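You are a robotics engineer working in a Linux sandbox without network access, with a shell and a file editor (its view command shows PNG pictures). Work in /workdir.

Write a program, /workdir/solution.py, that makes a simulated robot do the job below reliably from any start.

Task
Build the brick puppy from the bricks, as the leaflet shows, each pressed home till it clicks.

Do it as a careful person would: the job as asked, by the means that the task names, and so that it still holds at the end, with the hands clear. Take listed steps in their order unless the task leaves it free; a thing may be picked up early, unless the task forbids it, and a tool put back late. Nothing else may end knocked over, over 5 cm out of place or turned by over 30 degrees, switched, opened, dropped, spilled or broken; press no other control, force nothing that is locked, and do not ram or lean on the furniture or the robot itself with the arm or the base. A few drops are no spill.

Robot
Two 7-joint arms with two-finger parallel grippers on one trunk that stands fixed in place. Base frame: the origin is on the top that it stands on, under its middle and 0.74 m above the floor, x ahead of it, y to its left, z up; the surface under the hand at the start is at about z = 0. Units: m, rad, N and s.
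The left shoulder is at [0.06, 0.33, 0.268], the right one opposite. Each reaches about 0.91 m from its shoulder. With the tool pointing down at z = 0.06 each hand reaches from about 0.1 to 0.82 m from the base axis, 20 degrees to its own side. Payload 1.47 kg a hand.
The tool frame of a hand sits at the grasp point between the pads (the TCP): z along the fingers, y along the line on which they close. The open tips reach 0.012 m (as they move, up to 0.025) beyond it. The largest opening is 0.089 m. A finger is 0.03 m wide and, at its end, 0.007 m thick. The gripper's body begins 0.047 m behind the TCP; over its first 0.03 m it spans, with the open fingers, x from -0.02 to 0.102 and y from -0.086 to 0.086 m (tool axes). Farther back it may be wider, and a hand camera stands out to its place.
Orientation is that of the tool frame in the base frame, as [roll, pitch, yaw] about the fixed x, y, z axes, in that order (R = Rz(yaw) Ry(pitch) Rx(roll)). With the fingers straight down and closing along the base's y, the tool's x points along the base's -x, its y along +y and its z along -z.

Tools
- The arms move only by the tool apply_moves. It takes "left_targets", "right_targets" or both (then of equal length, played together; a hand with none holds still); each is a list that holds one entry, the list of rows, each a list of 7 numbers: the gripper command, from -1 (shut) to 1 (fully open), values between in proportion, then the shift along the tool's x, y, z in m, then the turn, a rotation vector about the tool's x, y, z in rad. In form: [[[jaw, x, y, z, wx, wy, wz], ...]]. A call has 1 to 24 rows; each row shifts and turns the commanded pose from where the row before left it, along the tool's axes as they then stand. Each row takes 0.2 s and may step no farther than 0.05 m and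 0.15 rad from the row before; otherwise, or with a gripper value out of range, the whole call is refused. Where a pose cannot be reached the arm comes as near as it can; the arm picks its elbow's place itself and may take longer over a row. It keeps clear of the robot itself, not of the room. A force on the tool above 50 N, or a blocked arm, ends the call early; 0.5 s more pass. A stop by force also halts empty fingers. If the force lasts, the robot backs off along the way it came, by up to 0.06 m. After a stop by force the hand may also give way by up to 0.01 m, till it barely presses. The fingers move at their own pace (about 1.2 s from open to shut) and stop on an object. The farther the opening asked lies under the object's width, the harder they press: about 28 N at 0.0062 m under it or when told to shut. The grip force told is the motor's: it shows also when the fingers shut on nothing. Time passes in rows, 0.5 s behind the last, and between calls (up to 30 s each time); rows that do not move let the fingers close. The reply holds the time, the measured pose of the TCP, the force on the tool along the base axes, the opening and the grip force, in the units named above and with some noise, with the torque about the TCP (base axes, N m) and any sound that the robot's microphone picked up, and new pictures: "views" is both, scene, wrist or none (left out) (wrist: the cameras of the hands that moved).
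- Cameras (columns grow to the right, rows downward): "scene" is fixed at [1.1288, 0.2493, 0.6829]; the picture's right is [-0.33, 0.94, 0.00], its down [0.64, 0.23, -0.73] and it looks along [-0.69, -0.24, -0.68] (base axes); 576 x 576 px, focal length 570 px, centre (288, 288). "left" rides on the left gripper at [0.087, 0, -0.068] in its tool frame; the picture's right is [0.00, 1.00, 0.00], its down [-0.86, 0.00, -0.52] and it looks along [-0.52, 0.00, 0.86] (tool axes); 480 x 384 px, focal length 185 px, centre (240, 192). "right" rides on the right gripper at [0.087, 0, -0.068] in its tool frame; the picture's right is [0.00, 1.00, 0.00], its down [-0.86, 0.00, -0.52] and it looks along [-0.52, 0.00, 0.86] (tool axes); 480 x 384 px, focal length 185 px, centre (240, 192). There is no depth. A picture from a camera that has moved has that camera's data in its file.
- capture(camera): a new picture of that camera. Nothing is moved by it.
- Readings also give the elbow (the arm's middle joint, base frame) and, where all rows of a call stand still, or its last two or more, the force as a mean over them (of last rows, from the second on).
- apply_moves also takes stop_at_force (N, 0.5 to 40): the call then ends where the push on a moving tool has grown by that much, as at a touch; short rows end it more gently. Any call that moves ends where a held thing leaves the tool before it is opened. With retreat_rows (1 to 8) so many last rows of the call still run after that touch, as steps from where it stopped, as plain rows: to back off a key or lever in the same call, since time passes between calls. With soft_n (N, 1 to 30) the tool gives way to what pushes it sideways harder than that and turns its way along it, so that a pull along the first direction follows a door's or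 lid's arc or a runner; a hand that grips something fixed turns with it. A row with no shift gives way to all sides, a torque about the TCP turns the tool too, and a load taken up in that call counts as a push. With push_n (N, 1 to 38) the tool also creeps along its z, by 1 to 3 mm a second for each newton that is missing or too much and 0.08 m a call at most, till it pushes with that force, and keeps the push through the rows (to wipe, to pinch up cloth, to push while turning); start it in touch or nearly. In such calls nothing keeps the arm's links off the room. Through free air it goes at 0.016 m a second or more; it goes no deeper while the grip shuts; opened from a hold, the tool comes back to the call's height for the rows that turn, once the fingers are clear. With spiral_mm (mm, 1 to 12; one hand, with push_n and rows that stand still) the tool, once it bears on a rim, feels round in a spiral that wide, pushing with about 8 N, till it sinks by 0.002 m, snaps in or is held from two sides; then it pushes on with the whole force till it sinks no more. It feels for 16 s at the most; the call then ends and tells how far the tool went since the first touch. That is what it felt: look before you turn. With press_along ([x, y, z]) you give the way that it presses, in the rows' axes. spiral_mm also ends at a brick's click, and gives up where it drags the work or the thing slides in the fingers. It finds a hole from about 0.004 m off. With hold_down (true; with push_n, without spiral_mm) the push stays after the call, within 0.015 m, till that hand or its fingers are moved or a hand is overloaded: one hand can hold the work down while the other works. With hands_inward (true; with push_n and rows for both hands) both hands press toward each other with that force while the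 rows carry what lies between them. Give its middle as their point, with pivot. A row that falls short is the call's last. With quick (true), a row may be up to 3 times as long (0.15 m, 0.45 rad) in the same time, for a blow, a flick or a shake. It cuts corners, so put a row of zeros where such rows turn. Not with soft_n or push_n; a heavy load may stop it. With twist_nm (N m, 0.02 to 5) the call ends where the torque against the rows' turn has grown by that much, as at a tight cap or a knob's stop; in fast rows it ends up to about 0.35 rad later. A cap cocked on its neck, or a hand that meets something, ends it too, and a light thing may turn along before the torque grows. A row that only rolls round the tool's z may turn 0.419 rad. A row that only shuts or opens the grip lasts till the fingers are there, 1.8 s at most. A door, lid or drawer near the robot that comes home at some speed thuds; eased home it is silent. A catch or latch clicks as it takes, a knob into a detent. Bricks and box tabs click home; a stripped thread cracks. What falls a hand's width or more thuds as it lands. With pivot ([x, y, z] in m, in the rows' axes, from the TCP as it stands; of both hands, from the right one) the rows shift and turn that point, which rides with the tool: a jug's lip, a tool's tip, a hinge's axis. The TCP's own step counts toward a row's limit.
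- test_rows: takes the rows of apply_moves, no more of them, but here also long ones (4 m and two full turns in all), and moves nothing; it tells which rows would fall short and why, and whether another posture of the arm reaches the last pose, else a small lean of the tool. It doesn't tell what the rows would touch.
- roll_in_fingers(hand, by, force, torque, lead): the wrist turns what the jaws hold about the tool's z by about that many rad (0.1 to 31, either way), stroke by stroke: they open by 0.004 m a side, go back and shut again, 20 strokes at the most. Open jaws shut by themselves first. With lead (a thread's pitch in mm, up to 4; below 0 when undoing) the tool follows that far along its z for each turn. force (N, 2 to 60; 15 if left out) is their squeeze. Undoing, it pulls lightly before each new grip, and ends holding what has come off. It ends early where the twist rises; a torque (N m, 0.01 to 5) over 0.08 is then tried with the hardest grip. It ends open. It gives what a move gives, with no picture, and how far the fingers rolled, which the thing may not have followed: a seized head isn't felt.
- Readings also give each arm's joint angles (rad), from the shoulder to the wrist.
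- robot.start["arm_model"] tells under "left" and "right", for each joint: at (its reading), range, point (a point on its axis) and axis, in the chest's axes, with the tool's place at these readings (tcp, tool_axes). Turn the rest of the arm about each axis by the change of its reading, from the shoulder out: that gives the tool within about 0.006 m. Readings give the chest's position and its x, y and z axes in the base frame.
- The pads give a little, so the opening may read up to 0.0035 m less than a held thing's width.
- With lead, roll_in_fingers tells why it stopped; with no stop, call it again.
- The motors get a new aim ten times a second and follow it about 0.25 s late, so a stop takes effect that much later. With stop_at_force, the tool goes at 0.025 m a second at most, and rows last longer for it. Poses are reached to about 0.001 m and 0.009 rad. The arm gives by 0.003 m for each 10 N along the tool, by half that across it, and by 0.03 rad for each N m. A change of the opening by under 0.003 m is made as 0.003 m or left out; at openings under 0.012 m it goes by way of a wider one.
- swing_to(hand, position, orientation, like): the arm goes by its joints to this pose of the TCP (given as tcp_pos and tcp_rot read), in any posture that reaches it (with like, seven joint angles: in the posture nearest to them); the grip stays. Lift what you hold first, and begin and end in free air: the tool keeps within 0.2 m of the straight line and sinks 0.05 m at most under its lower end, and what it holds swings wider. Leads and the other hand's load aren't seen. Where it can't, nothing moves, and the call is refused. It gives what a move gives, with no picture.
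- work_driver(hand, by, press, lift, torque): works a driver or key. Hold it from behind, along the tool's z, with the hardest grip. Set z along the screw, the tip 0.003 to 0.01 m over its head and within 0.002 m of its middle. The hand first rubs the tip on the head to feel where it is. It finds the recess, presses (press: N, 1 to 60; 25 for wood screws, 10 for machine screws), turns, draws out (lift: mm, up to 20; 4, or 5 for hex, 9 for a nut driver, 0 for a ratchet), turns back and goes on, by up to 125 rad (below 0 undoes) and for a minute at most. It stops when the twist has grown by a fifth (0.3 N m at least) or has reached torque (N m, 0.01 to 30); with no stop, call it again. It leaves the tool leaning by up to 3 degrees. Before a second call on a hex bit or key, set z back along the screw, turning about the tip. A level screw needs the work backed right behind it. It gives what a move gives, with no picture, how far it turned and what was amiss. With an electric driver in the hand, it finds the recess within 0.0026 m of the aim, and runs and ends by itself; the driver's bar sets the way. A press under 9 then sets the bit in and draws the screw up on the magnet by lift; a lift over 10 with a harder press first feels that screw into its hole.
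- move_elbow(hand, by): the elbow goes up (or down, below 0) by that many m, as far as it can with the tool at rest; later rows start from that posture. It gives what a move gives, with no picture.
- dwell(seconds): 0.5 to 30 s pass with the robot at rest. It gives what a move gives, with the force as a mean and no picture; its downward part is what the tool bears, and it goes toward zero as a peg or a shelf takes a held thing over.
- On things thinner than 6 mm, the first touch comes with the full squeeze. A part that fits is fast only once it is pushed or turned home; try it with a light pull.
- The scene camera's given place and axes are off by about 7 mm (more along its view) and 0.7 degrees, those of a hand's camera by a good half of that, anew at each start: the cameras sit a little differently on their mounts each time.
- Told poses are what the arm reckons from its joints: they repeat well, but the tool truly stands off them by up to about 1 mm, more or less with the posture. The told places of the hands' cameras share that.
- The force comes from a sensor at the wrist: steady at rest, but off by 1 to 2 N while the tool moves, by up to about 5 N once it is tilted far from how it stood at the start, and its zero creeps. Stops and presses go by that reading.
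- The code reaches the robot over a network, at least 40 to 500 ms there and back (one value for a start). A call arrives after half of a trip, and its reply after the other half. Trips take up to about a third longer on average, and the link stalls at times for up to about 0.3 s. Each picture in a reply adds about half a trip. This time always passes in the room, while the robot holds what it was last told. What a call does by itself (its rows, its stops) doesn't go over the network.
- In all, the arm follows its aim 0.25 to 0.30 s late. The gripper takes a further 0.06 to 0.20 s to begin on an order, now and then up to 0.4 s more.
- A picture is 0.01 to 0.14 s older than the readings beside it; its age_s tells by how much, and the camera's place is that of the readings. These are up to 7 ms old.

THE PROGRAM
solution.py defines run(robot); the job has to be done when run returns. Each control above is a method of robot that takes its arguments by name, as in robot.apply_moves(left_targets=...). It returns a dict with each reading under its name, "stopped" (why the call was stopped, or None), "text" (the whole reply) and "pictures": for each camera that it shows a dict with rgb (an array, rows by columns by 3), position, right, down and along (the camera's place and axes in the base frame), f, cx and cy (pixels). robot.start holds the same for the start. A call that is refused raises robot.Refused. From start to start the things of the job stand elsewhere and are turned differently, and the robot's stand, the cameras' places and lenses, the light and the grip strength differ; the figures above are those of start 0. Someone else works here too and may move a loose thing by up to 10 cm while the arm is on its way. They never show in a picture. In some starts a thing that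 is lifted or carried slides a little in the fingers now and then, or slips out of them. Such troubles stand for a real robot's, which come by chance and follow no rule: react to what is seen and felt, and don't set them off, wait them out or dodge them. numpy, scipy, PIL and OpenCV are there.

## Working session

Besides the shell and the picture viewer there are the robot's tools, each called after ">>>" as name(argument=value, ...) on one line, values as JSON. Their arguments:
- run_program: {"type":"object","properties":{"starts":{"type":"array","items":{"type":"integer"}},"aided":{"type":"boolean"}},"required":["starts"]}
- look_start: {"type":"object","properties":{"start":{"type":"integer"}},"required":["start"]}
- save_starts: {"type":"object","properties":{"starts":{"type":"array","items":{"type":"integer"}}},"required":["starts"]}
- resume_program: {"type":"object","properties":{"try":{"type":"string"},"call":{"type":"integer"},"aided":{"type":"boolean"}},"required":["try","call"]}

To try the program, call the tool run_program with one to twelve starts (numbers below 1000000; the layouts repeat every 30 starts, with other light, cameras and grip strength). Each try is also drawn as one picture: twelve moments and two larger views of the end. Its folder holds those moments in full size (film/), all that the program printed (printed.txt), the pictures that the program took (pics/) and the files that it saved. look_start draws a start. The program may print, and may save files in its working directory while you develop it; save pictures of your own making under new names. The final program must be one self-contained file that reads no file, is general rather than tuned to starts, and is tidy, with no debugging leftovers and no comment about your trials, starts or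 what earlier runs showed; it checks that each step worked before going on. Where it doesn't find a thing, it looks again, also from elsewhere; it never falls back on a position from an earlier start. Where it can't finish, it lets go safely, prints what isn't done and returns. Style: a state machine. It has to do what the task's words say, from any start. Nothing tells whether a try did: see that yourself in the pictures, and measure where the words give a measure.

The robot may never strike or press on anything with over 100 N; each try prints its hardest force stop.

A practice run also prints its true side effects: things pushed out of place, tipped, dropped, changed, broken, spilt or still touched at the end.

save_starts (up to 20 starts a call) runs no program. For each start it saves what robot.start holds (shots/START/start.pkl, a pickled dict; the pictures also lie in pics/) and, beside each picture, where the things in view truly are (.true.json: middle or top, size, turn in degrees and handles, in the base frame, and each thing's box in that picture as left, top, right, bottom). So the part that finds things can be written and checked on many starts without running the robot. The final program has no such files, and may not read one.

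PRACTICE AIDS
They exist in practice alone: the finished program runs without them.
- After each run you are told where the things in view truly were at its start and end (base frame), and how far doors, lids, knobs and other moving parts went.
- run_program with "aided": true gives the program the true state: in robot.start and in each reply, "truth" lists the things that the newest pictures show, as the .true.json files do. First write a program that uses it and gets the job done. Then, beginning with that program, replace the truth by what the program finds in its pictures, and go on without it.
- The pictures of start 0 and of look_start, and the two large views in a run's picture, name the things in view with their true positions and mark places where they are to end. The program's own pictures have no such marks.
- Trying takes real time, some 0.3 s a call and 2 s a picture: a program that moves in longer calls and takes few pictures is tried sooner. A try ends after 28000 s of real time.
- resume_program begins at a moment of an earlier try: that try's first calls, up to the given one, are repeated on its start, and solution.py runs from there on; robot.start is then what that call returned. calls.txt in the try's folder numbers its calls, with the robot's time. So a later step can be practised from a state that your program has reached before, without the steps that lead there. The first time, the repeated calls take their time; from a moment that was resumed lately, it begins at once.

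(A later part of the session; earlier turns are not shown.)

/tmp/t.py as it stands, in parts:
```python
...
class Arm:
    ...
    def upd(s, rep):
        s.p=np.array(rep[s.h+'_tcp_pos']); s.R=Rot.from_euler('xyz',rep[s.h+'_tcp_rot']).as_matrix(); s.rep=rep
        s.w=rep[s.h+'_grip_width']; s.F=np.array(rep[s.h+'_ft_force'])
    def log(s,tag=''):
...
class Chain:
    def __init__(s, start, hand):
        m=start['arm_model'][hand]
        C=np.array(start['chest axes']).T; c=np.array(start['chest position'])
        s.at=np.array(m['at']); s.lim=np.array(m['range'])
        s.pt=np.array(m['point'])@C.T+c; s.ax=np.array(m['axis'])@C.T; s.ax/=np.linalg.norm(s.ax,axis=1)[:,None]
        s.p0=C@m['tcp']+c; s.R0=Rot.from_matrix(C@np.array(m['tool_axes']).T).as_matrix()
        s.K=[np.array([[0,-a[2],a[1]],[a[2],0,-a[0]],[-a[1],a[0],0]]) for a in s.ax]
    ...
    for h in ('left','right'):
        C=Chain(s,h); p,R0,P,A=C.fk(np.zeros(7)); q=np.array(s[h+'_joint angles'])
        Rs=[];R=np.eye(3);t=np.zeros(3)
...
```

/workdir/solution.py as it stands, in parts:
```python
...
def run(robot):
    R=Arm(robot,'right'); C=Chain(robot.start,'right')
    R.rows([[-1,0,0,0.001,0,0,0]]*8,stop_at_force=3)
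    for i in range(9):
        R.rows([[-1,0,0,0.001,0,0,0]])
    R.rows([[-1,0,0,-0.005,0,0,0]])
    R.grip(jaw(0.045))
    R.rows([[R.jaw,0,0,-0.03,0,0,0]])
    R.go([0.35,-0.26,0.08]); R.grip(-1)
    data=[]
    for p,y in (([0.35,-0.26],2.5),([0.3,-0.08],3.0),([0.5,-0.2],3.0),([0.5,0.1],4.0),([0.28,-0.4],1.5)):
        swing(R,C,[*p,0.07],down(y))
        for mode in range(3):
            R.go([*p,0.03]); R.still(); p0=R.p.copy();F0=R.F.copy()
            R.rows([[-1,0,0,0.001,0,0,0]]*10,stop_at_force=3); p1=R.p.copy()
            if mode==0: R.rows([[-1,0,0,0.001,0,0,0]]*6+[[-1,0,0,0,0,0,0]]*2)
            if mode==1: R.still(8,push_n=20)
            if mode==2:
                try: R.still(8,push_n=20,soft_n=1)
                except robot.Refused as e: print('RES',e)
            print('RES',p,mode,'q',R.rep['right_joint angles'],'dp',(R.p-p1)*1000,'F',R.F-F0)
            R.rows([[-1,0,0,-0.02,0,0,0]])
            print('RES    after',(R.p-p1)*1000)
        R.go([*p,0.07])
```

View /workdir/v/m.png

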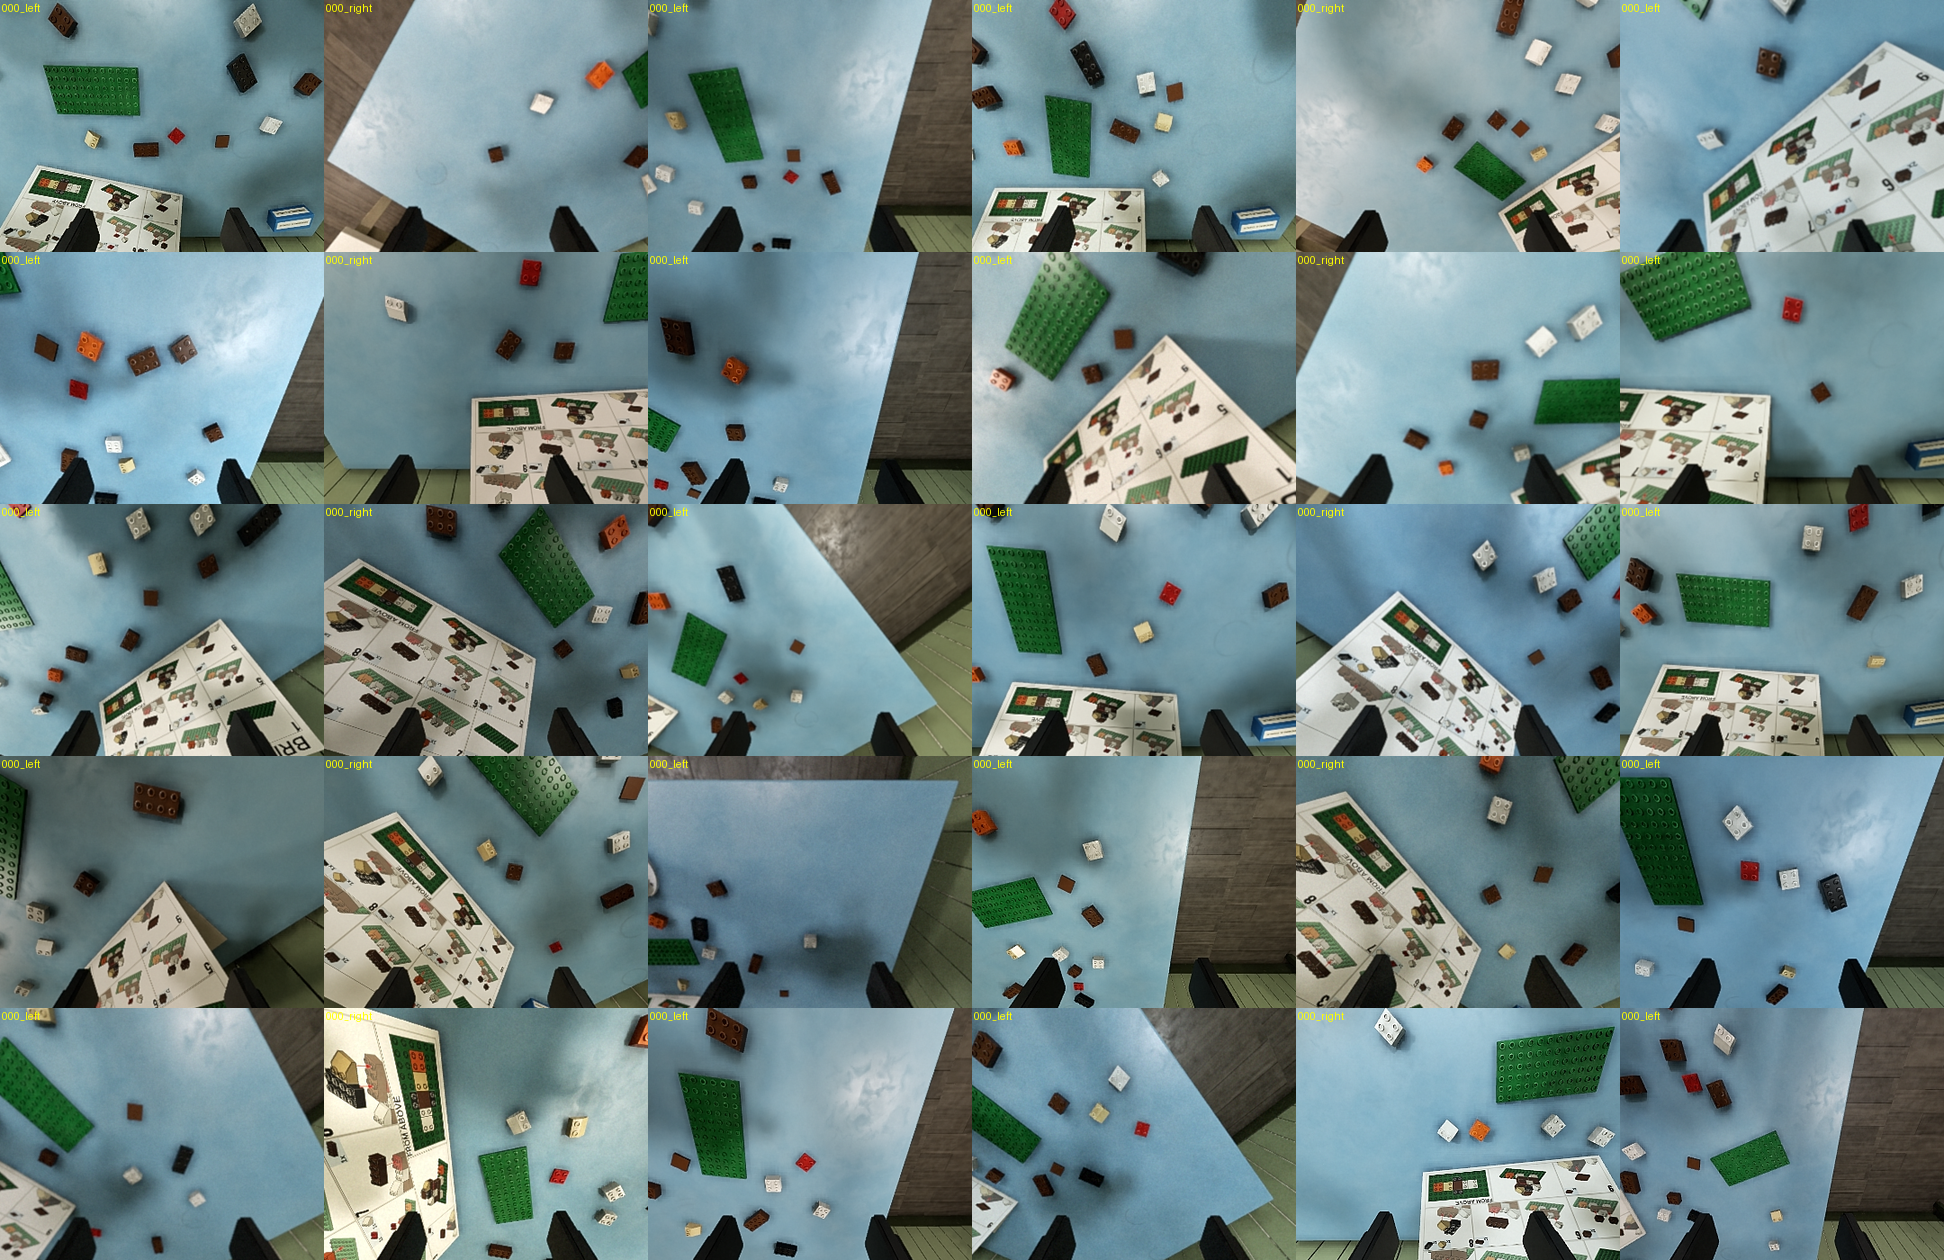

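```bash
mkdir -p /workdir/src; cd /workdir; cat > src/a_model.py <<'E'
"""Builds the brick puppy of the leaflet on its base plate.

The job is a state machine (class Job, at the end). It rests on a model of the parts, a motion
planner for the two arms, and camera code that fits the part models to the pictures.
Poses are 4 x 4 matrices in the base frame; units are m, rad and N.
"""
from dataclasses import dataclass, field

import cv2
import numpy as np
from scipy.optimize import least_squares
from scipy.sparse.csgraph import dijkstra
from scipy.spatial.transform import Rotation

# ----------------------------------------------------------------------------------------------
# Geometry
# ----------------------------------------------------------------------------------------------

X, Y, Z = np.eye(3)
QUARTER = np.pi / 2


def rot(axis, angle):
    """Rotation matrices about the x (0), y (1) or z (2) axis, for one angle or an array."""
    angle = np.asarray(angle, float)
    i, j = (axis + 1) % 3, (axis + 2) % 3
    m = np.zeros(angle.shape + (3, 3))
    m[..., axis, axis] = 1
    m[..., i, i] = m[..., j, j] = np.cos(angle)
    m[..., j, i] = np.sin(angle)
    m[..., i, j] = -np.sin(angle)
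    return m


def pose(position=(0, 0, 0), rotation=np.eye(3)):
    m = np.eye(4)
    m[:3, :3], m[:3, 3] = rotation, position
    return m


def flat(x, y, yaw, z=0.0):
    return pose((x, y, z), rot(2, yaw))


def twist(six):
    """The pose made of a shift and a rotation vector."""
    return pose(six[:3], Rotation.from_rotvec(six[3:]).as_matrix())


def shifted(frame, by):
    return pose(by) @ frame


def inverse(frame):
    return pose(-frame[:3, :3].T @ frame[:3, 3], frame[:3, :3].T)


def apply(frame, points):
    return np.asarray(points) @ frame[:3, :3].T + frame[:3, 3]


def yaw_of(frame):
    return np.arctan2(frame[1, 0], frame[0, 0])


def wrap(angle, period=2 * np.pi):
    return (angle + period / 2) % period - period / 2


def turn_between(a, b):
    """The rotation vector from pose a to pose b, in the axes of a."""
    return Rotation.from_matrix(a[:3, :3].T @ b[:3, :3]).as_rotvec()


def apart(a, b):
    """The distance between two poses, seen from above."""
    return np.linalg.norm(a[:2, 3] - b[:2, 3])


def norm(vectors):
    return np.linalg.norm(vectors, axis=-1)


# ----------------------------------------------------------------------------------------------
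# The parts and the leaflet's steps
# ----------------------------------------------------------------------------------------------

PITCH = 0.016
PLAY = 0.0002
BRICK_HEIGHT = 0.0192
PLATE_HEIGHT = 0.0064
STUD_HEIGHT = 0.0042
STUD_RADIUS = 0.0047
HOLE_RADIUS = 0.0031
SLOPE_LIP = 0.0064


class Part:
    """A kind of part. Its origin is the middle of its underside; a slope falls toward +x."""

    def __init__(self, name, colour, columns, rows, height, top='studs'):
        self.name, self.colour, self.height, self.top = name, colour, height, top
        a, b = (columns * PITCH - PLAY) / 2, (rows * PITCH - PLAY) / 2
        self.half = np.array([a, b])
        if top == 'slope':
            profile = [(-a, 0), (a, 0), (a, SLOPE_LIP), (0, height), (-a, height)]
        else:
            profile = [(-a, 0), (a, 0), (a, height), (-a, height)]
        n = len(profile)
        self.corners = np.array([(x, y, z) for y in (-b, b) for x, z in profile])
        self.faces = [list(range(n)), list(range(2 * n - 1, n - 1, -1))]
        self.faces += [[i, i + n, (i + 1) % n + n, (i + 1) % n] for i in range(n)]
        normals = np.array([np.cross(*np.diff(self.corners[f[:3]], axis=0)) for f in self.faces])
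        self.normals = normals / norm(normals)[:, None]
        self.offsets = np.sum(self.normals * self.corners[[f[0] for f in self.faces]], axis=1)
        studded = {'studs': columns, 'slope': 1, 'smooth': 0}[top]
        self.studs = np.array([((i - (columns - 1) / 2) * PITCH, (j - (rows - 1) / 2) * PITCH,
                                height) for i in range(studded) for j in range(rows)]).reshape(-1, 3)
        self.full_height = height + (STUD_HEIGHT if studded else 0)
        self.middle = np.array([0, 0, height / 2])
        self.period = 2 * np.pi if top == 'slope' else QUARTER if columns == rows else np.pi

    def alike(self, frame):
        """The poses in which the part looks just as it does in this one."""
        return [frame @ flat(0, 0, a) for a in np.arange(0, 2 * np.pi - 0.1, self.period)]

    def box(self, frame):
        """An upright box round the part: its pose and half sizes."""
        points = apply(frame, np.vstack([self.corners, self.studs + STUD_HEIGHT * Z]))
        level = frame[:3, np.argmin(abs(frame[2, :3]))]
        axes = flat(0, 0, np.arctan2(level[1], level[0]))
        local = points @ axes[:3, :3]
        return axes @ pose((local.max(0) + local.min(0)) / 2), np.ptp(local, axis=0) / 2


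BASE = Part('base plate', 'green', 12, 6, PLATE_HEIGHT)
WHITE = Part('white 2x2 brick', 'white', 2, 2, BRICK_HEIGHT)
ORANGE = Part('orange 2x2 brick', 'orange', 2, 2, BRICK_HEIGHT)
BROWN2 = Part('brown 2x2 brick', 'brown', 2, 2, BRICK_HEIGHT)
BROWN3 = Part('brown 2x3 brick', 'brown', 3, 2, BRICK_HEIGHT)
BROWN4 = Part('brown 2x4 brick', 'brown', 4, 2, BRICK_HEIGHT)
BLACK4 = Part('black 2x4 brick', 'black', 4, 2, BRICK_HEIGHT)
TAIL = Part('white slope', 'white', 2, 2, BRICK_HEIGHT, 'slope')
SNOUT = Part('beige slope', 'beige', 2, 2, BRICK_HEIGHT, 'slope')
COLLAR = Part('red 2x2 plate', 'red', 2, 2, PLATE_HEIGHT)
TILE = Part('brown tile', 'brown', 2, 2, PLATE_HEIGHT, 'smooth')
PARTS = (WHITE, ORANGE, BROWN2, BROWN3, BROWN4, BLACK4, TAIL, SNOUT, COLLAR, TILE)


@dataclass(eq=False)
class Step:
    """One part of a leaflet step. All parts sit on the plate's long middle line."""
    number: int
    part: Part
    column: float           # its middle, in studs from the plate's tail end
    level: int              # its underside, in plate heights over the table
    yaw: float = 0.0
    grip_shift: float = 0.0  # along the part, to keep the fingers off a wider neighbour

    @property
    def place(self):
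        return flat((self.column - 6) * PITCH, 0, self.yaw, self.level * PLATE_HEIGHT)


LEAFLET_STEPS = (
    Step(2, WHITE, 3, 1), Step(2, WHITE, 7, 1), Step(2, ORANGE, 10, 1),
    Step(3, BROWN3, 3.5, 4), Step(3, BROWN3, 6.5, 4),
    Step(4, WHITE, 5, 7),
    Step(5, BROWN2, 3, 7), Step(5, BROWN2, 7, 7),
    Step(6, TAIL, 3, 10), Step(6, COLLAR, 7, 10),
    Step(7, BROWN4, 7, 11),
    Step(8, BLACK4, 6, 14, yaw=QUARTER), Step(8, SNOUT, 8, 14, grip_shift=0.003),
    Step(9, TILE, 6, 17),
)

# The leaflet leans back on a stand. Its origin is the middle of its lower edge; +y is behind it.
LEAFLET_HALF_WIDTH = 0.21
LEAFLET_TOP = np.array([0.135, 0.265])
LEAFLET_DEPTH = 0.193
E
cat > src/b_motion.py <<'E'


# ----------------------------------------------------------------------------------------------
# The arms: kinematics, shape and moves
# ----------------------------------------------------------------------------------------------

SHOULDER = np.array([0.06, -0.33, 0.268])
UPPER_ARM = np.array([0.0525, 0, 0.293])
FOREARM = np.array([-0.0775, 0, 0.3425])
WRIST = np.array([-0.076, 0, 0.247])
FLANGE_TO_TOOL = np.diag([-1.0, -1.0, 1.0])
POINTING_DOWN = np.diag([-1.0, 1.0, -1.0])
WIDEST = 0.0888
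FINGER_HALF_WIDTH = 0.015
WRIST_SWIVELS = np.array([0, .06, -.06, .15, -.15, .3, -.3, .5, -.5, .8, -.8, 1.2, -1.2])

# Balls (x, y, z, radius) that cover links 1 to 6 of the right arm, each in its link's frame.
LINK_BALLS = [np.array(balls) for balls in (
    [(0, -.052, 0, .052)],
    [(0, -.045, .07, .052), (0, -.015, .13, .052), (0, 0, .19, .048)],
    [(.02, 0, .245, .055), (.0525, .045, .293, .052), (.0525, -.045, .293, .052)],
    [(-.05, 0, .07, .065), (-.0775, 0, .14, .048), (-.0775, 0, .21, .048)],
    [(0, .035, -.06, .045), (0, -.035, -.06, .045), (0, .04, 0, .045), (0, -.04, 0, .045)],
    [(-.076, 0, -.005, .05), (-.076, 0, .055, .043)])]
INNER_BALLS = sum(map(len, LINK_BALLS[:2]))
ARM_BALLS = sum(map(len, LINK_BALLS[:4]))
HAND_BALLS = np.array([
    (0, .024, -.073, .03), (0, -.024, -.073, .03), (0, .015, -.11, .037), (0, -.015, -.11, .037),
    (0, 0, -.15, .044), (-.04, 0, -.103, .028), (.092, 0, -.083, .021), (.06, 0, -.105, .013)])


def tip_reach(opening):
    """How far the finger tips stand beyond the TCP."""
    return np.interp(opening, [0, .016, .032, .045, .06, .075, WIDEST],
                     [.0246, .0252, .0247, .0234, .0211, .0172, .0121])


def tool_balls(opening):
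    """Balls that cover the gripper, in the tool frame."""
    tip, inner = tip_reach(opening), opening / 2
    finger = [(x, inner + y, tip - back, r) for x in (-.01, 0, .01)
              for y, back, r in ((.0035, .005, .005), (.006, .018, .007), (.007, .034, .008))]
    finger += [(0, inner + .014, tip - .053, .018), (0, .75 * inner + .04, 1.5 * tip - .088, .013)]
    finger = np.array(finger)
    return np.vstack([HAND_BALLS, finger, finger * [1, -1, 1, 1]])


def tool_rotation(heading, lean=0.0):
    """Fingers down, the camera facing the heading; a positive lean lifts the camera's side."""
    return rot(2, heading) @ POINTING_DOWN @ rot(1, lean)


def turned(rotations, vectors):
    return np.einsum('...ij,...j->...i', rotations, vectors)


class Chain:
    """The kinematics of one arm. The left arm is the mirror image of the right."""

    def __init__(self, hand, limits):
        self.mirror = np.array([1.0, -1.0 if hand == 'left' else 1.0, 1.0])
        self.shoulder = SHOULDER * self.mirror
        self.limits = np.array(limits)

    def _links(self, q):
        axes, links = np.eye(3), []
        origin = np.broadcast_to(SHOULDER, q.shape[:-1] + (3,))
        for joint in range(6):
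            if joint in (3, 4):
                origin = origin + axes @ (UPPER_ARM if joint == 3 else FOREARM)
            axes = axes @ rot(1 if joint % 2 else 2, q[..., joint])
            links.append((axes, origin))
        return links, (axes @ rot(2, q[..., 6]) @ FLANGE_TO_TOOL, origin + axes @ WRIST)

    def tool(self, q):
        axes, origin = self._links(np.asarray(q))[1]
        return pose(origin * self.mirror, axes * np.outer(self.mirror, self.mirror))

    def balls(self, q, carried):
        """Middles (postures, balls, 3) and radii of the arm's balls and those on its tool."""
        links, tool = self._links(q)
        groups = LINK_BALLS + [carried * [*self.mirror, 1]]
        middles = [origin[:, None] + balls[:, :3] @ axes.transpose(0, 2, 1)
                   for (axes, origin), balls in zip(links + [tool], groups)]
        return np.concatenate(middles, axis=1) * self.mirror, np.vstack(groups)[:, 3]

    def postures(self, frames):
        """Joint angles (poses, choices, 7) that reach the poses, and how awkward each is."""
        frames = np.asarray(frames)
        flange = frames[:, :3, :3] * np.outer(self.mirror, self.mirror) @ FLANGE_TO_TOOL
        reach = frames[:, :3, 3] * self.mirror - SHOULDER
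        across = np.cross(Z, reach - WRIST[2] * flange[:, :, 2])
        upright = np.arctan2(np.sum(across * flange[:, :, 0], 1), np.sum(across * flange[:, :, 1], 1))
        swivel, wrist_side, shoulder_side = (
            a.ravel() for a in np.meshgrid(WRIST_SWIVELS, (1, -1), (1, -1)))
        q7 = upright[:, None] + swivel
        axes6 = flange[:, None] @ rot(2, -q7)
        to_wrist = reach[:, None] - axes6 @ WRIST
        upper, fore = norm(UPPER_ARM), norm(FOREARM)
        bend = (norm(to_wrist) ** 2 - upper ** 2 - fore ** 2) / (2 * upper * fore)
        straight = np.arctan2(UPPER_ARM[0], UPPER_ARM[2]) - np.arctan2(FOREARM[0], FOREARM[2])
        q4 = straight + np.arccos(bend.clip(-1, 1))
        in4 = rot(1, -q4) @ UPPER_ARM + FOREARM
        in6 = turned(axes6.swapaxes(-1, -2), to_wrist)
        fold = in4[..., 2] / np.hypot(in6[..., 0], in6[..., 2])
        q6 = wrist_side * np.arccos(fold.clip(-1, 1)) - np.arctan2(in6[..., 0], in6[..., 2])
        in5 = turned(rot(1, q6), in6)
        q5 = np.arctan2(0, in4[..., 0]) - np.arctan2(in5[..., 1], in5[..., 0])
        axes3 = axes6 @ rot(1, -q6) @ rot(2, -q5) @ rot(1, -q4)
        q1 = np.arctan2(shoulder_side * axes3[..., 1, 2], shoulder_side * axes3[..., 0, 2])
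        q2 = shoulder_side * np.arccos(axes3[..., 2, 2].clip(-1, 1))
        q3 = np.arctan2(shoulder_side * axes3[..., 2, 1], -shoulder_side * axes3[..., 2, 0])
        q = np.stack([q1, q2, q3, q4, wrap(q5), wrap(q6), wrap(q7)], axis=-1)
        room = np.minimum(q - self.limits[:, 0], self.limits[:, 1] - q)
        cost = (0.6 * abs(q3) + 0.3 * abs(q[..., 4]) + 3 * (0.25 - room).clip(0).sum(-1)
                + 2 * (straight + 0.6 - q4).clip(0))
        usable = (bend < 0.994) & (abs(fold) < 0.995) & (room.min(-1) > 0.04) & (abs(q3) < 1.5)
        return q, np.where(usable, cost, np.inf)


class Arm:
    """One arm: its latest readings, the pose it was last told (aim), and its moves."""

    def __init__(self, robot, hand):
        self.robot, self.hand = robot, hand
        self.chain = Chain(hand, robot.start['arm_model'][hand]['range'])
        self.jaw = 1.0
        self._read(robot.start)
        self.aim = self.tool

    def _read(self, reply):
        def reading(name):
            return np.array(reply[f'{self.hand}_{name}'], float)
        self.tool = pose(reading('tcp_pos'), Rotation.from_euler('xyz', reading('tcp_rot')).as_matrix())
        self.joints, self.force = reading('joint angles'), reading('ft_force')
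        self.opening = float(reading('grip_width'))
        self.stopped = reply['stopped']
        self.clicked = any('heard' in line and 'click' in line for line in reply['text'].splitlines())

    def _rows(self, steps):
        return {f'{self.hand}_targets': [[[self.jaw, *map(float, step)] for step in steps]]}

    def _play(self, steps, **options):
        self._read(self.robot.apply_moves(**self._rows(steps), views='none', **options))

    @staticmethod
    def _line(start, goal, stride):
        shift, turn = goal[:3, 3] - start[:3, 3], turn_between(start, goal)
        count = int(np.clip(np.ceil(max(norm(shift) / stride, norm(turn) / 0.12)), 1, 24))
        axes = start[:3, :3] @ Rotation.from_rotvec(np.outer(np.arange(count) / count, turn)).as_matrix()
        return [np.r_[a.T @ shift, turn] / count for a in axes]

    def can_slide(self, goal):
        answer = self.robot.test_rows(**self._rows(self._line(self.aim, goal, 0.02)))
        return 'fall short' not in answer['text']

    def slide(self, goal, stride=0.025, touch=None):
        """Goes straight to the pose; with touch, stops at that force. Tells if it got there."""
        self._play(self._line(self.aim, goal, stride), **({'stop_at_force': touch} if touch else {}))
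        arrived = not self.stopped and norm(self.tool[:3, 3] - goal[:3, 3]) < 0.005
        self.aim = goal if arrived else self.tool
        return arrived

    def settle(self, goal, within=0.0004, tries=4):
        """Goes to the pose and trims the aim till the readings agree with it, seen from above."""
        if not self.slide(goal, 0.01):
            return False
        for _ in range(tries):
            miss = (goal[:3, 3] - self.tool[:3, 3]) * [1, 1, 0]
            if norm(miss) < within:
                break
            self.slide(shifted(self.aim, 0.7 * miss))
        return True

    def swing(self, joints):
        """Goes to the posture by the joints. Tells if it got there."""
        goal = self.chain.tool(joints)
        try:
            self._read(self.robot.swing_to(
                hand=self.hand, position=goal[:3, 3].tolist(), like=joints.tolist(),
                orientation=Rotation.from_matrix(goal[:3, :3]).as_euler('xyz').tolist()))
        except self.robot.Refused:
            return False
        arrived = not self.stopped and norm(self.tool[:3, 3] - goal[:3, 3]) < 0.008
        self.aim = goal if arrived else self.tool
        return arrived

    def raise_elbow(self):
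        try:
            self._read(self.robot.move_elbow(hand=self.hand, by=0.05))
        except self.robot.Refused:
            pass

    def set_jaws(self, opening):
        jaw = float(np.clip(2 * opening / WIDEST - 1, -1, 1))
        if abs(jaw - self.jaw) > 0.02:
            self.jaw = jaw
            self._play(np.zeros((2, 6)))

    def push(self, force, seconds):
        """Pushes along the tool with this force, and gives way sideways."""
        self._play(np.zeros((round(seconds / 0.2), 6)), push_n=force, soft_n=1)
        self.aim = self.tool


# ----------------------------------------------------------------------------------------------
# Planning round the things in the room
# ----------------------------------------------------------------------------------------------

# The robot's fixed parts: boxes (pose, half sizes) and rods (end, end, radius).
POLE_BRACKET = (pose((-0.018, 0, 0.075)), np.array([0.083, 0.028, 0.015]))
POLE_RODS = [((0, 0, -0.02), (0, 0, 0.02), 0.05), ((0, 0, 0.08), (-0.2, 0, 0.85), 0.025)]
COLUMN_RADIUS = 0.05
TRAVEL_GAP = 0.02
JOINT_WEIGHTS = np.array([1, 1.5, 0.7, 1.2, 0.4, 0.4, 0.15])


def box_gap(points, frame, half):
    beyond = abs((points - frame[:3, 3]) @ frame[:3, :3]) - half
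    return norm(beyond.clip(0)) + beyond.max(-1).clip(max=0)


def rod_gap(points, start, end, radius):
    along = np.subtract(end, start)
    share = ((points - start) @ along / (along @ along)).clip(0, 1)
    return norm(points - start - share[..., None] * along) - radius


def leaflet_gap(points, frame):
    x, y, z = np.moveaxis(apply(inverse(frame), points), -1, 0)
    back, up = LEAFLET_TOP / norm(LEAFLET_TOP)
    across = np.max([z * back - y * up, z - LEAFLET_TOP[1], y - LEAFLET_DEPTH], axis=0)
    beyond = np.stack([abs(x) - LEAFLET_HALF_WIDTH, across], axis=-1)
    return norm(beyond.clip(0)) + beyond.max(-1).clip(max=0)


def column_rods(shoulder):
    foot = shoulder * [1, 1, 0]
    return [(foot, shoulder, COLUMN_RADIUS), (foot + (-0.04, 0, 0.04), foot + (-0.085, 0, 0.04), 0.025)]


def part_balls(part, grip):
    """Balls that cover a held part, in the tool frame."""
    xs = np.linspace(-1, 1, round(part.half[0] / 0.008)) * (part.half[0] - 0.008)
    middles = [(x, y, part.height / 2) for x in xs for y in (-0.008, 0.008)]
    return np.column_stack([apply(grip, middles), np.full(len(middles), 0.012)])


@dataclass(eq=False)
class Reach:
    """A tool pose for an arm, with the pose that it is approached from and the posture there."""
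    arm: Arm
    goal: np.ndarray
    hover: np.ndarray
    joints: np.ndarray
    cost: float


class Space:
    """The room as one arm meets it, with its fingers and load as given."""

    def __init__(self, arm, other, room, boxes, carried):
        self.arm, self.chain, self.room, self.carried = arm, arm.chain, room, carried
        self.boxes = boxes + room.clutter + [POLE_BRACKET]
        self.rods = POLE_RODS + column_rods(other.chain.shoulder)
        middles, radii = other.chain.balls(other.joints[None], tool_balls(other.opening)[::2])
        self.other = middles[0], radii + 0.015

    def gaps(self, q):
        """The least gap to anything, for each posture."""
        middles, radii = self.chain.balls(q, self.carried)
        gap = np.where(radii > 0.0125, middles[..., 2], np.inf)
        for normal, offset in self.room.walls:
            gap = np.minimum(gap, offset - middles[..., :2] @ normal)
        if self.room.leaflet is not None:
            gap = np.minimum(gap, leaflet_gap(middles, self.room.leaflet) - 0.006)
        for rod in self.rods:
            gap = np.minimum(gap, rod_gap(middles, *rod))
        outer = middles[:, ARM_BALLS:]
        near = [rod_gap(outer, *rod) for rod in column_rods(self.chain.shoulder)]
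        near += [box_gap(outer, *box) for box in self.boxes]
        near += [norm(outer - middles[:, i, None]) - radii[i] + 0.01 for i in range(INNER_BALLS)]
        gap[:, ARM_BALLS:] = np.minimum(gap[:, ARM_BALLS:], np.min(near, axis=0))
        large = radii > 0.0125
        to_other = norm(middles[:, large, None] - self.other[0]) - self.other[1]
        gap[:, large] = np.minimum(gap[:, large], to_other.min(-1))
        return (gap - radii).min(-1)

    def reaches(self, goals, hovers, least=0.003):
        """For each goal the best way to reach it from its hover pose, or None."""
        (at_goal, goal_cost), (at_hover, hover_cost) = map(self.chain.postures, (goals, hovers))
        cost = np.maximum(goal_cost, hover_cost)
        cost[abs(at_goal - at_hover).max(-1) > 0.9] = np.inf
        found = [None] * len(goals)
        ranked = np.argsort(cost, axis=1)
        for choices in (ranked[:, :1], ranked[:, 1:7]):
            pairs = [(i, j) for i, row in enumerate(choices) for j in row if np.isfinite(cost[i, j])
                     and (found[i] is None or found[i].cost > cost[i, j] + 0.3)]
            if not pairs:
                continue
            low, high = at_goal[tuple(zip(*pairs))], at_hover[tuple(zip(*pairs))]
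            gaps = self.gaps(np.vstack([low, (2 * low + high) / 3, (low + 2 * high) / 3, high]))
            for (i, j), gap in zip(pairs, gaps.reshape(4, -1).T):
                total = cost[i, j] + 80 * max(0.0, least + 0.012 - gap.min())
                if gap.min() > least and gap[3] > 0.008 and (found[i] is None or total < found[i].cost):
                    found[i] = Reach(self.arm, goals[i], hovers[i], at_hover[i, j], total)
        return found

    def _waypoints(self, start, goal, rng):
        """Postures to pass through: the two ends lifted, and random ones between them."""
        points = []
        for end in (start, goal):
            q, cost = self.chain.postures([shifted(self.chain.tool(end), up * Z)
                                           for up in (0.04, 0.09, 0.16, 0.26)])
            cost = 0.3 * cost + abs(q - end).sum(-1)
            points += [choices[c.argmin()] for choices, c in zip(q, cost) if np.isfinite(c.min())]
        between = start + rng.uniform(-0.1, 1.1, (90, 1)) * (goal - start)
        between[:, 6] = start[6] + rng.uniform(-0.1, 1.1, 90) * (goal[6] - start[6])
        noise = rng.normal(size=(90, 7)) * [1, 0.7, 0.5, 0.9, 0, 0.3, 1] * rng.uniform(0.1, 0.6, (90, 1))
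        noise[:, 5] -= noise[:, 1] + noise[:, 3]
        limits = self.chain.limits
        return np.vstack(points + [(between + noise).clip(limits[:, 0] + 0.1, limits[:, 1] - 0.1)])

    def route(self, start, goal):
        """Postures that lead from start to goal in straight moves of the joints, or None."""
        ends = self.gaps(np.array([start, goal]))

        def margin(q):
            away = norm((q[:, None] - [start, goal]) * JOINT_WEIGHTS)
            eased = ends - 0.003 + 0.02 * (away - 0.1).clip(0)
            return np.minimum(eased.min(-1), max(min(TRAVEL_GAP, ends.max()), 0.008))

        def passable(a, b):
            q = np.linspace(a, b, int(norm((b - a) * JOINT_WEIGHTS) / 0.025) + 3)
            return all(np.all(self.gaps(part) >= margin(part)) for part in (q[2::5], q))

        if passable(start, goal):
            return [goal]
        rng = np.random.default_rng(0)
        nodes = np.array([start, goal])
        for _ in range(2):
            more = self._waypoints(start, goal, rng)
            nodes = np.vstack([nodes, more[self.gaps(more) > margin(more)]])
            lengths = norm((nodes[:, None] - nodes) * JOINT_WEIGHTS) + 0.15
            checked = set()
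            for _ in range(250):
                before = dijkstra(lengths, indices=0, return_predecessors=True)[1]
                path = [1]
                while path[0] > 0:
                    path.insert(0, before[path[0]])
                if path[0] < 0:
                    break
                for i, j in zip(path, path[1:]):
                    if (i, j) not in checked and not passable(nodes[i], nodes[j]):
                        lengths[i, j] = lengths[j, i] = np.inf
                        break
                    checked.add((i, j))
                else:
                    return list(nodes[path[1:]])
        return None
E
cat src/a_model.py src/b_motion.py - > /tmp/t.py <<'E'
import pickle
np.set_printoptions(precision=4,suppress=True)
s=pickle.load(open('shots/26/start.pkl','rb'))
for h in ('left','right'):
    c=Chain(h,s['arm_model'][h]['range']); q=np.array(s['arm_model'][h]['at'])
    print(q,c.tool(q)[:3],s[h+'_tcp_pos'])
    T=pose((0.4,0.1,0.05),tool_rotation(1.,0.3))
    Q,cost=c.postures([T]); ok=np.isfinite(cost[0]); print(ok.sum(),max(abs(c.tool(x)-T).max() for x in Q[0][ok]),Q[0][cost[0].argmin()])
# pole
for i,uv in ((16,(96,46)),(16,(272,448)),(22,(10,190)),(22,(199,449)),(12,(75,5)),(12,(252,343))):
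    c=pickle.load(open(f'shots/{i}/start.pkl','rb'))['pictures']['scene']
    d=c['along']+c['right']*(uv[0]/1.5-288)/c['f']+c['down']*(uv[1]/1.5-288)/c['f']
    print(i,c['position']+d*(-c['position'][1])/d[1])
import json,glob
print(set(t['foot_top_z'][0] for f in glob.glob('shots/*/pics/*.true.json') for t in json.load(open(f))['things']))
E
python3 /tmp/t.py
```

```text
[ 1.1507 -0.7824 -0.6681  2.2689 -0.4529  1.5383 -2.4855] [[-1.     -0.0001  0.0008  0.3715]
 [-0.0001  1.      0.0002  0.2756]
 [-0.0008  0.0002 -1.      0.3166]] [0.3715, 0.2757, 0.3167]
11 6.661338147750939e-16 [ 0.2133  0.1703  0.2749  2.4318  0.4453  0.6197 -2.0305]
[-0.3407 -0.001   0.7018  1.8422  0.0033  1.3008 -2.7807] [[-1.      0.0007 -0.0014  0.5077]
 [ 0.0007  1.      0.0021 -0.1601]
 [ 0.0014  0.0021 -1.      0.2971]] [0.5079, -0.1599, 0.2973]
6 6.661338147750939e-16 [ 1.4303  0.8472 -0.7079  1.5041  0.4791  1.295   2.7587]
16 [-0.1505  0.      0.6895]
16 [0.0091 0.     0.0775]
22 [-0.1718  0.      0.6341]
22 [-0.0288  0.      0.1057]
12 [-0.1396  0.      0.6722]
12 [0.0132 0.     0.1479]
{0.0}
```

```bash
cd /workdir && ls -la . src dev && cat src/a_model.py
```

```text
.:
total 44
drwxr-xr-x  9 agent agent 4096 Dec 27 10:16 .
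drwxr-xr-x 22 root  root  4096 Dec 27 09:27 ..
drwxr-xr-x  2 agent agent 4096 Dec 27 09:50 dev
drwxr-xr-x  2 agent agent 4096 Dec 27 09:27 pics
drwxr-xr-x  8 agent agent 4096 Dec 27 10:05 runs
drwxr-xr-x 42 agent agent 4096 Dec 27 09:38 shots
-rw-r--r--  1 agent agent 5143 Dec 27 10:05 solution.py
drwxr-xr-x  2 agent agent 4096 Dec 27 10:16 src
drwxr-xr-x  3 agent agent 4096 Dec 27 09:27 start0
drwxr-xr-x  2 agent agent 4096 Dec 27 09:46 v

dev:
total 32
drwxr-xr-x 2 agent agent 4096 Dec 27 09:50 .
drwxr-xr-x 9 agent agent 4096 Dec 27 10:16 ..
-rw-r--r-- 1 agent agent 1097 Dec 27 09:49 hard.py
-rw-r--r-- 1 agent agent 1356 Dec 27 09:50 kin0.py
-rw-r--r-- 1 agent agent 2669 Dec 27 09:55 lib0.py
-rw-r--r-- 1 agent agent  631 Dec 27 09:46 mont.py
-rw-r--r-- 1 agent agent 1375 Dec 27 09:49 ortho.py
-rw-r--r-- 1 agent agent  979 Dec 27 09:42 rect.py

src:
total 36
drwxr-xr-x 2 agent agent  4096 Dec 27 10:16 .
drwxr-xr-x 9 agent agent  4096 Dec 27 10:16 ..
-rw-r--r-- 1 agent agent  6704 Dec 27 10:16 a_model.py
-rw-r--r-- 1 agent agent 17240 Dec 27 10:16 b_motion.py
"""Builds the brick puppy of the leaflet on its base plate.

The job is a state machine (class Job, at the end). It rests on a model of the parts, a motion
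planner for the two arms, and camera code that fits the part models to the pictures.
Poses are 4 x 4 matrices in the base frame; units are m, rad and N.
"""
from dataclasses import dataclass, field

import cv2
import numpy as np
from scipy.optimize import least_squares
from scipy.sparse.csgraph import dijkstra
from scipy.spatial.transform import Rotation

# ----------------------------------------------------------------------------------------------
# Geometry
# ----------------------------------------------------------------------------------------------

X, Y, Z = np.eye(3)
QUARTER = np.pi / 2


def rot(axis, angle):
    """Rotation matrices about the x (0), y (1) or z (2) axis, for one angle or an array."""
    angle = np.asarray(angle, float)
    i, j = (axis + 1) % 3, (axis + 2) % 3
    m = np.zeros(angle.shape + (3, 3))
    m[..., axis, axis] = 1
    m[..., i, i] = m[..., j, j] = np.cos(angle)
    m[..., j, i] = np.sin(angle)
    m[..., i, j] = -np.sin(angle)
    return m


def pose(position=(0, 0, 0), rotation=np.eye(3)):
    m = np.eye(4)
    m[:3, :3], m[:3, 3] = rotation, position
    return m


def flat(x, y, yaw, z=0.0):
    return pose((x, y, z), rot(2, yaw))


def twist(six):
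    """The pose made of a shift and a rotation vector."""
    return pose(six[:3], Rotation.from_rotvec(six[3:]).as_matrix())


def shifted(frame, by):
    return pose(by) @ frame


def inverse(frame):
    return pose(-frame[:3, :3].T @ frame[:3, 3], frame[:3, :3].T)


def apply(frame, points):
    return np.asarray(points) @ frame[:3, :3].T + frame[:3, 3]


def yaw_of(frame):
    return np.arctan2(frame[1, 0], frame[0, 0])


def wrap(angle, period=2 * np.pi):
    return (angle + period / 2) % period - period / 2


def turn_between(a, b):
    """The rotation vector from pose a to pose b, in the axes of a."""
    return Rotation.from_matrix(a[:3, :3].T @ b[:3, :3]).as_rotvec()


def apart(a, b):
    """The distance between two poses, seen from above."""
    return np.linalg.norm(a[:2, 3] - b[:2, 3])


def norm(vectors):
    return np.linalg.norm(vectors, axis=-1)


# ----------------------------------------------------------------------------------------------
# The parts and the leaflet's steps
# ----------------------------------------------------------------------------------------------

PITCH = 0.016
PLAY = 0.0002
BRICK_HEIGHT = 0.0192
PLATE_HEIGHT = 0.0064
STUD_HEIGHT = 0.0042
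STUD_RADIUS = 0.0047
HOLE_RADIUS = 0.0031
SLOPE_LIP = 0.0064


class Part:
    """A kind of part. Its origin is the middle of its underside; a slope falls toward +x."""

    def __init__(self, name, colour, columns, rows, height, top='studs'):
        self.name, self.colour, self.height, self.top = name, colour, height, top
        a, b = (columns * PITCH - PLAY) / 2, (rows * PITCH - PLAY) / 2
        self.half = np.array([a, b])
        if top == 'slope':
            profile = [(-a, 0), (a, 0), (a, SLOPE_LIP), (0, height), (-a, height)]
        else:
            profile = [(-a, 0), (a, 0), (a, height), (-a, height)]
        n = len(profile)
        self.corners = np.array([(x, y, z) for y in (-b, b) for x, z in profile])
        self.faces = [list(range(n)), list(range(2 * n - 1, n - 1, -1))]
        self.faces += [[i, i + n, (i + 1) % n + n, (i + 1) % n] for i in range(n)]
        normals = np.array([np.cross(*np.diff(self.corners[f[:3]], axis=0)) for f in self.faces])
        self.normals = normals / norm(normals)[:, None]
        self.offsets = np.sum(self.normals * self.corners[[f[0] for f in self.faces]], axis=1)
        studded = {'studs': columns, 'slope': 1, 'smooth': 0}[top]
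        self.studs = np.array([((i - (columns - 1) / 2) * PITCH, (j - (rows - 1) / 2) * PITCH,
                                height) for i in range(studded) for j in range(rows)]).reshape(-1, 3)
        self.full_height = height + (STUD_HEIGHT if studded else 0)
        self.middle = np.array([0, 0, height / 2])
        self.period = 2 * np.pi if top == 'slope' else QUARTER if columns == rows else np.pi

    def alike(self, frame):
        """The poses in which the part looks just as it does in this one."""
        return [frame @ flat(0, 0, a) for a in np.arange(0, 2 * np.pi - 0.1, self.period)]

    def box(self, frame):
        """An upright box round the part: its pose and half sizes."""
        points = apply(frame, np.vstack([self.corners, self.studs + STUD_HEIGHT * Z]))
        level = frame[:3, np.argmin(abs(frame[2, :3]))]
        axes = flat(0, 0, np.arctan2(level[1], level[0]))
        local = points @ axes[:3, :3]
        return axes @ pose((local.max(0) + local.min(0)) / 2), np.ptp(local, axis=0) / 2


BASE = Part('base plate', 'green', 12, 6, PLATE_HEIGHT)
WHITE = Part('white 2x2 brick', 'white', 2, 2, BRICK_HEIGHT)
ORANGE = Part('orange 2x2 brick', 'orange', 2, 2, BRICK_HEIGHT)
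BROWN2 = Part('brown 2x2 brick', 'brown', 2, 2, BRICK_HEIGHT)
BROWN3 = Part('brown 2x3 brick', 'brown', 3, 2, BRICK_HEIGHT)
BROWN4 = Part('brown 2x4 brick', 'brown', 4, 2, BRICK_HEIGHT)
BLACK4 = Part('black 2x4 brick', 'black', 4, 2, BRICK_HEIGHT)
TAIL = Part('white slope', 'white', 2, 2, BRICK_HEIGHT, 'slope')
SNOUT = Part('beige slope', 'beige', 2, 2, BRICK_HEIGHT, 'slope')
COLLAR = Part('red 2x2 plate', 'red', 2, 2, PLATE_HEIGHT)
TILE = Part('brown tile', 'brown', 2, 2, PLATE_HEIGHT, 'smooth')
PARTS = (WHITE, ORANGE, BROWN2, BROWN3, BROWN4, BLACK4, TAIL, SNOUT, COLLAR, TILE)


@dataclass(eq=False)
class Step:
    """One part of a leaflet step. All parts sit on the plate's long middle line."""
    number: int
    part: Part
    column: float           # its middle, in studs from the plate's tail end
    level: int              # its underside, in plate heights over the table
    yaw: float = 0.0
    grip_shift: float = 0.0  # along the part, to keep the fingers off a wider neighbour

    @property
    def place(self):
        return flat((self.column - 6) * PITCH, 0, self.yaw, self.level * PLATE_HEIGHT)


LEAFLET_STEPS = (
    Step(2, WHITE, 3, 1), Step(2, WHITE, 7, 1), Step(2, ORANGE, 10, 1),
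    Step(3, BROWN3, 3.5, 4), Step(3, BROWN3, 6.5, 4),
    Step(4, WHITE, 5, 7),
    Step(5, BROWN2, 3, 7), Step(5, BROWN2, 7, 7),
    Step(6, TAIL, 3, 10), Step(6, COLLAR, 7, 10),
    Step(7, BROWN4, 7, 11),
    Step(8, BLACK4, 6, 14, yaw=QUARTER), Step(8, SNOUT, 8, 14, grip_shift=0.003),
    Step(9, TILE, 6, 17),
)

# The leaflet leans back on a stand. Its origin is the middle of its lower edge; +y is behind it.
LEAFLET_HALF_WIDTH = 0.21
LEAFLET_TOP = np.array([0.135, 0.265])
LEAFLET_DEPTH = 0.193
```

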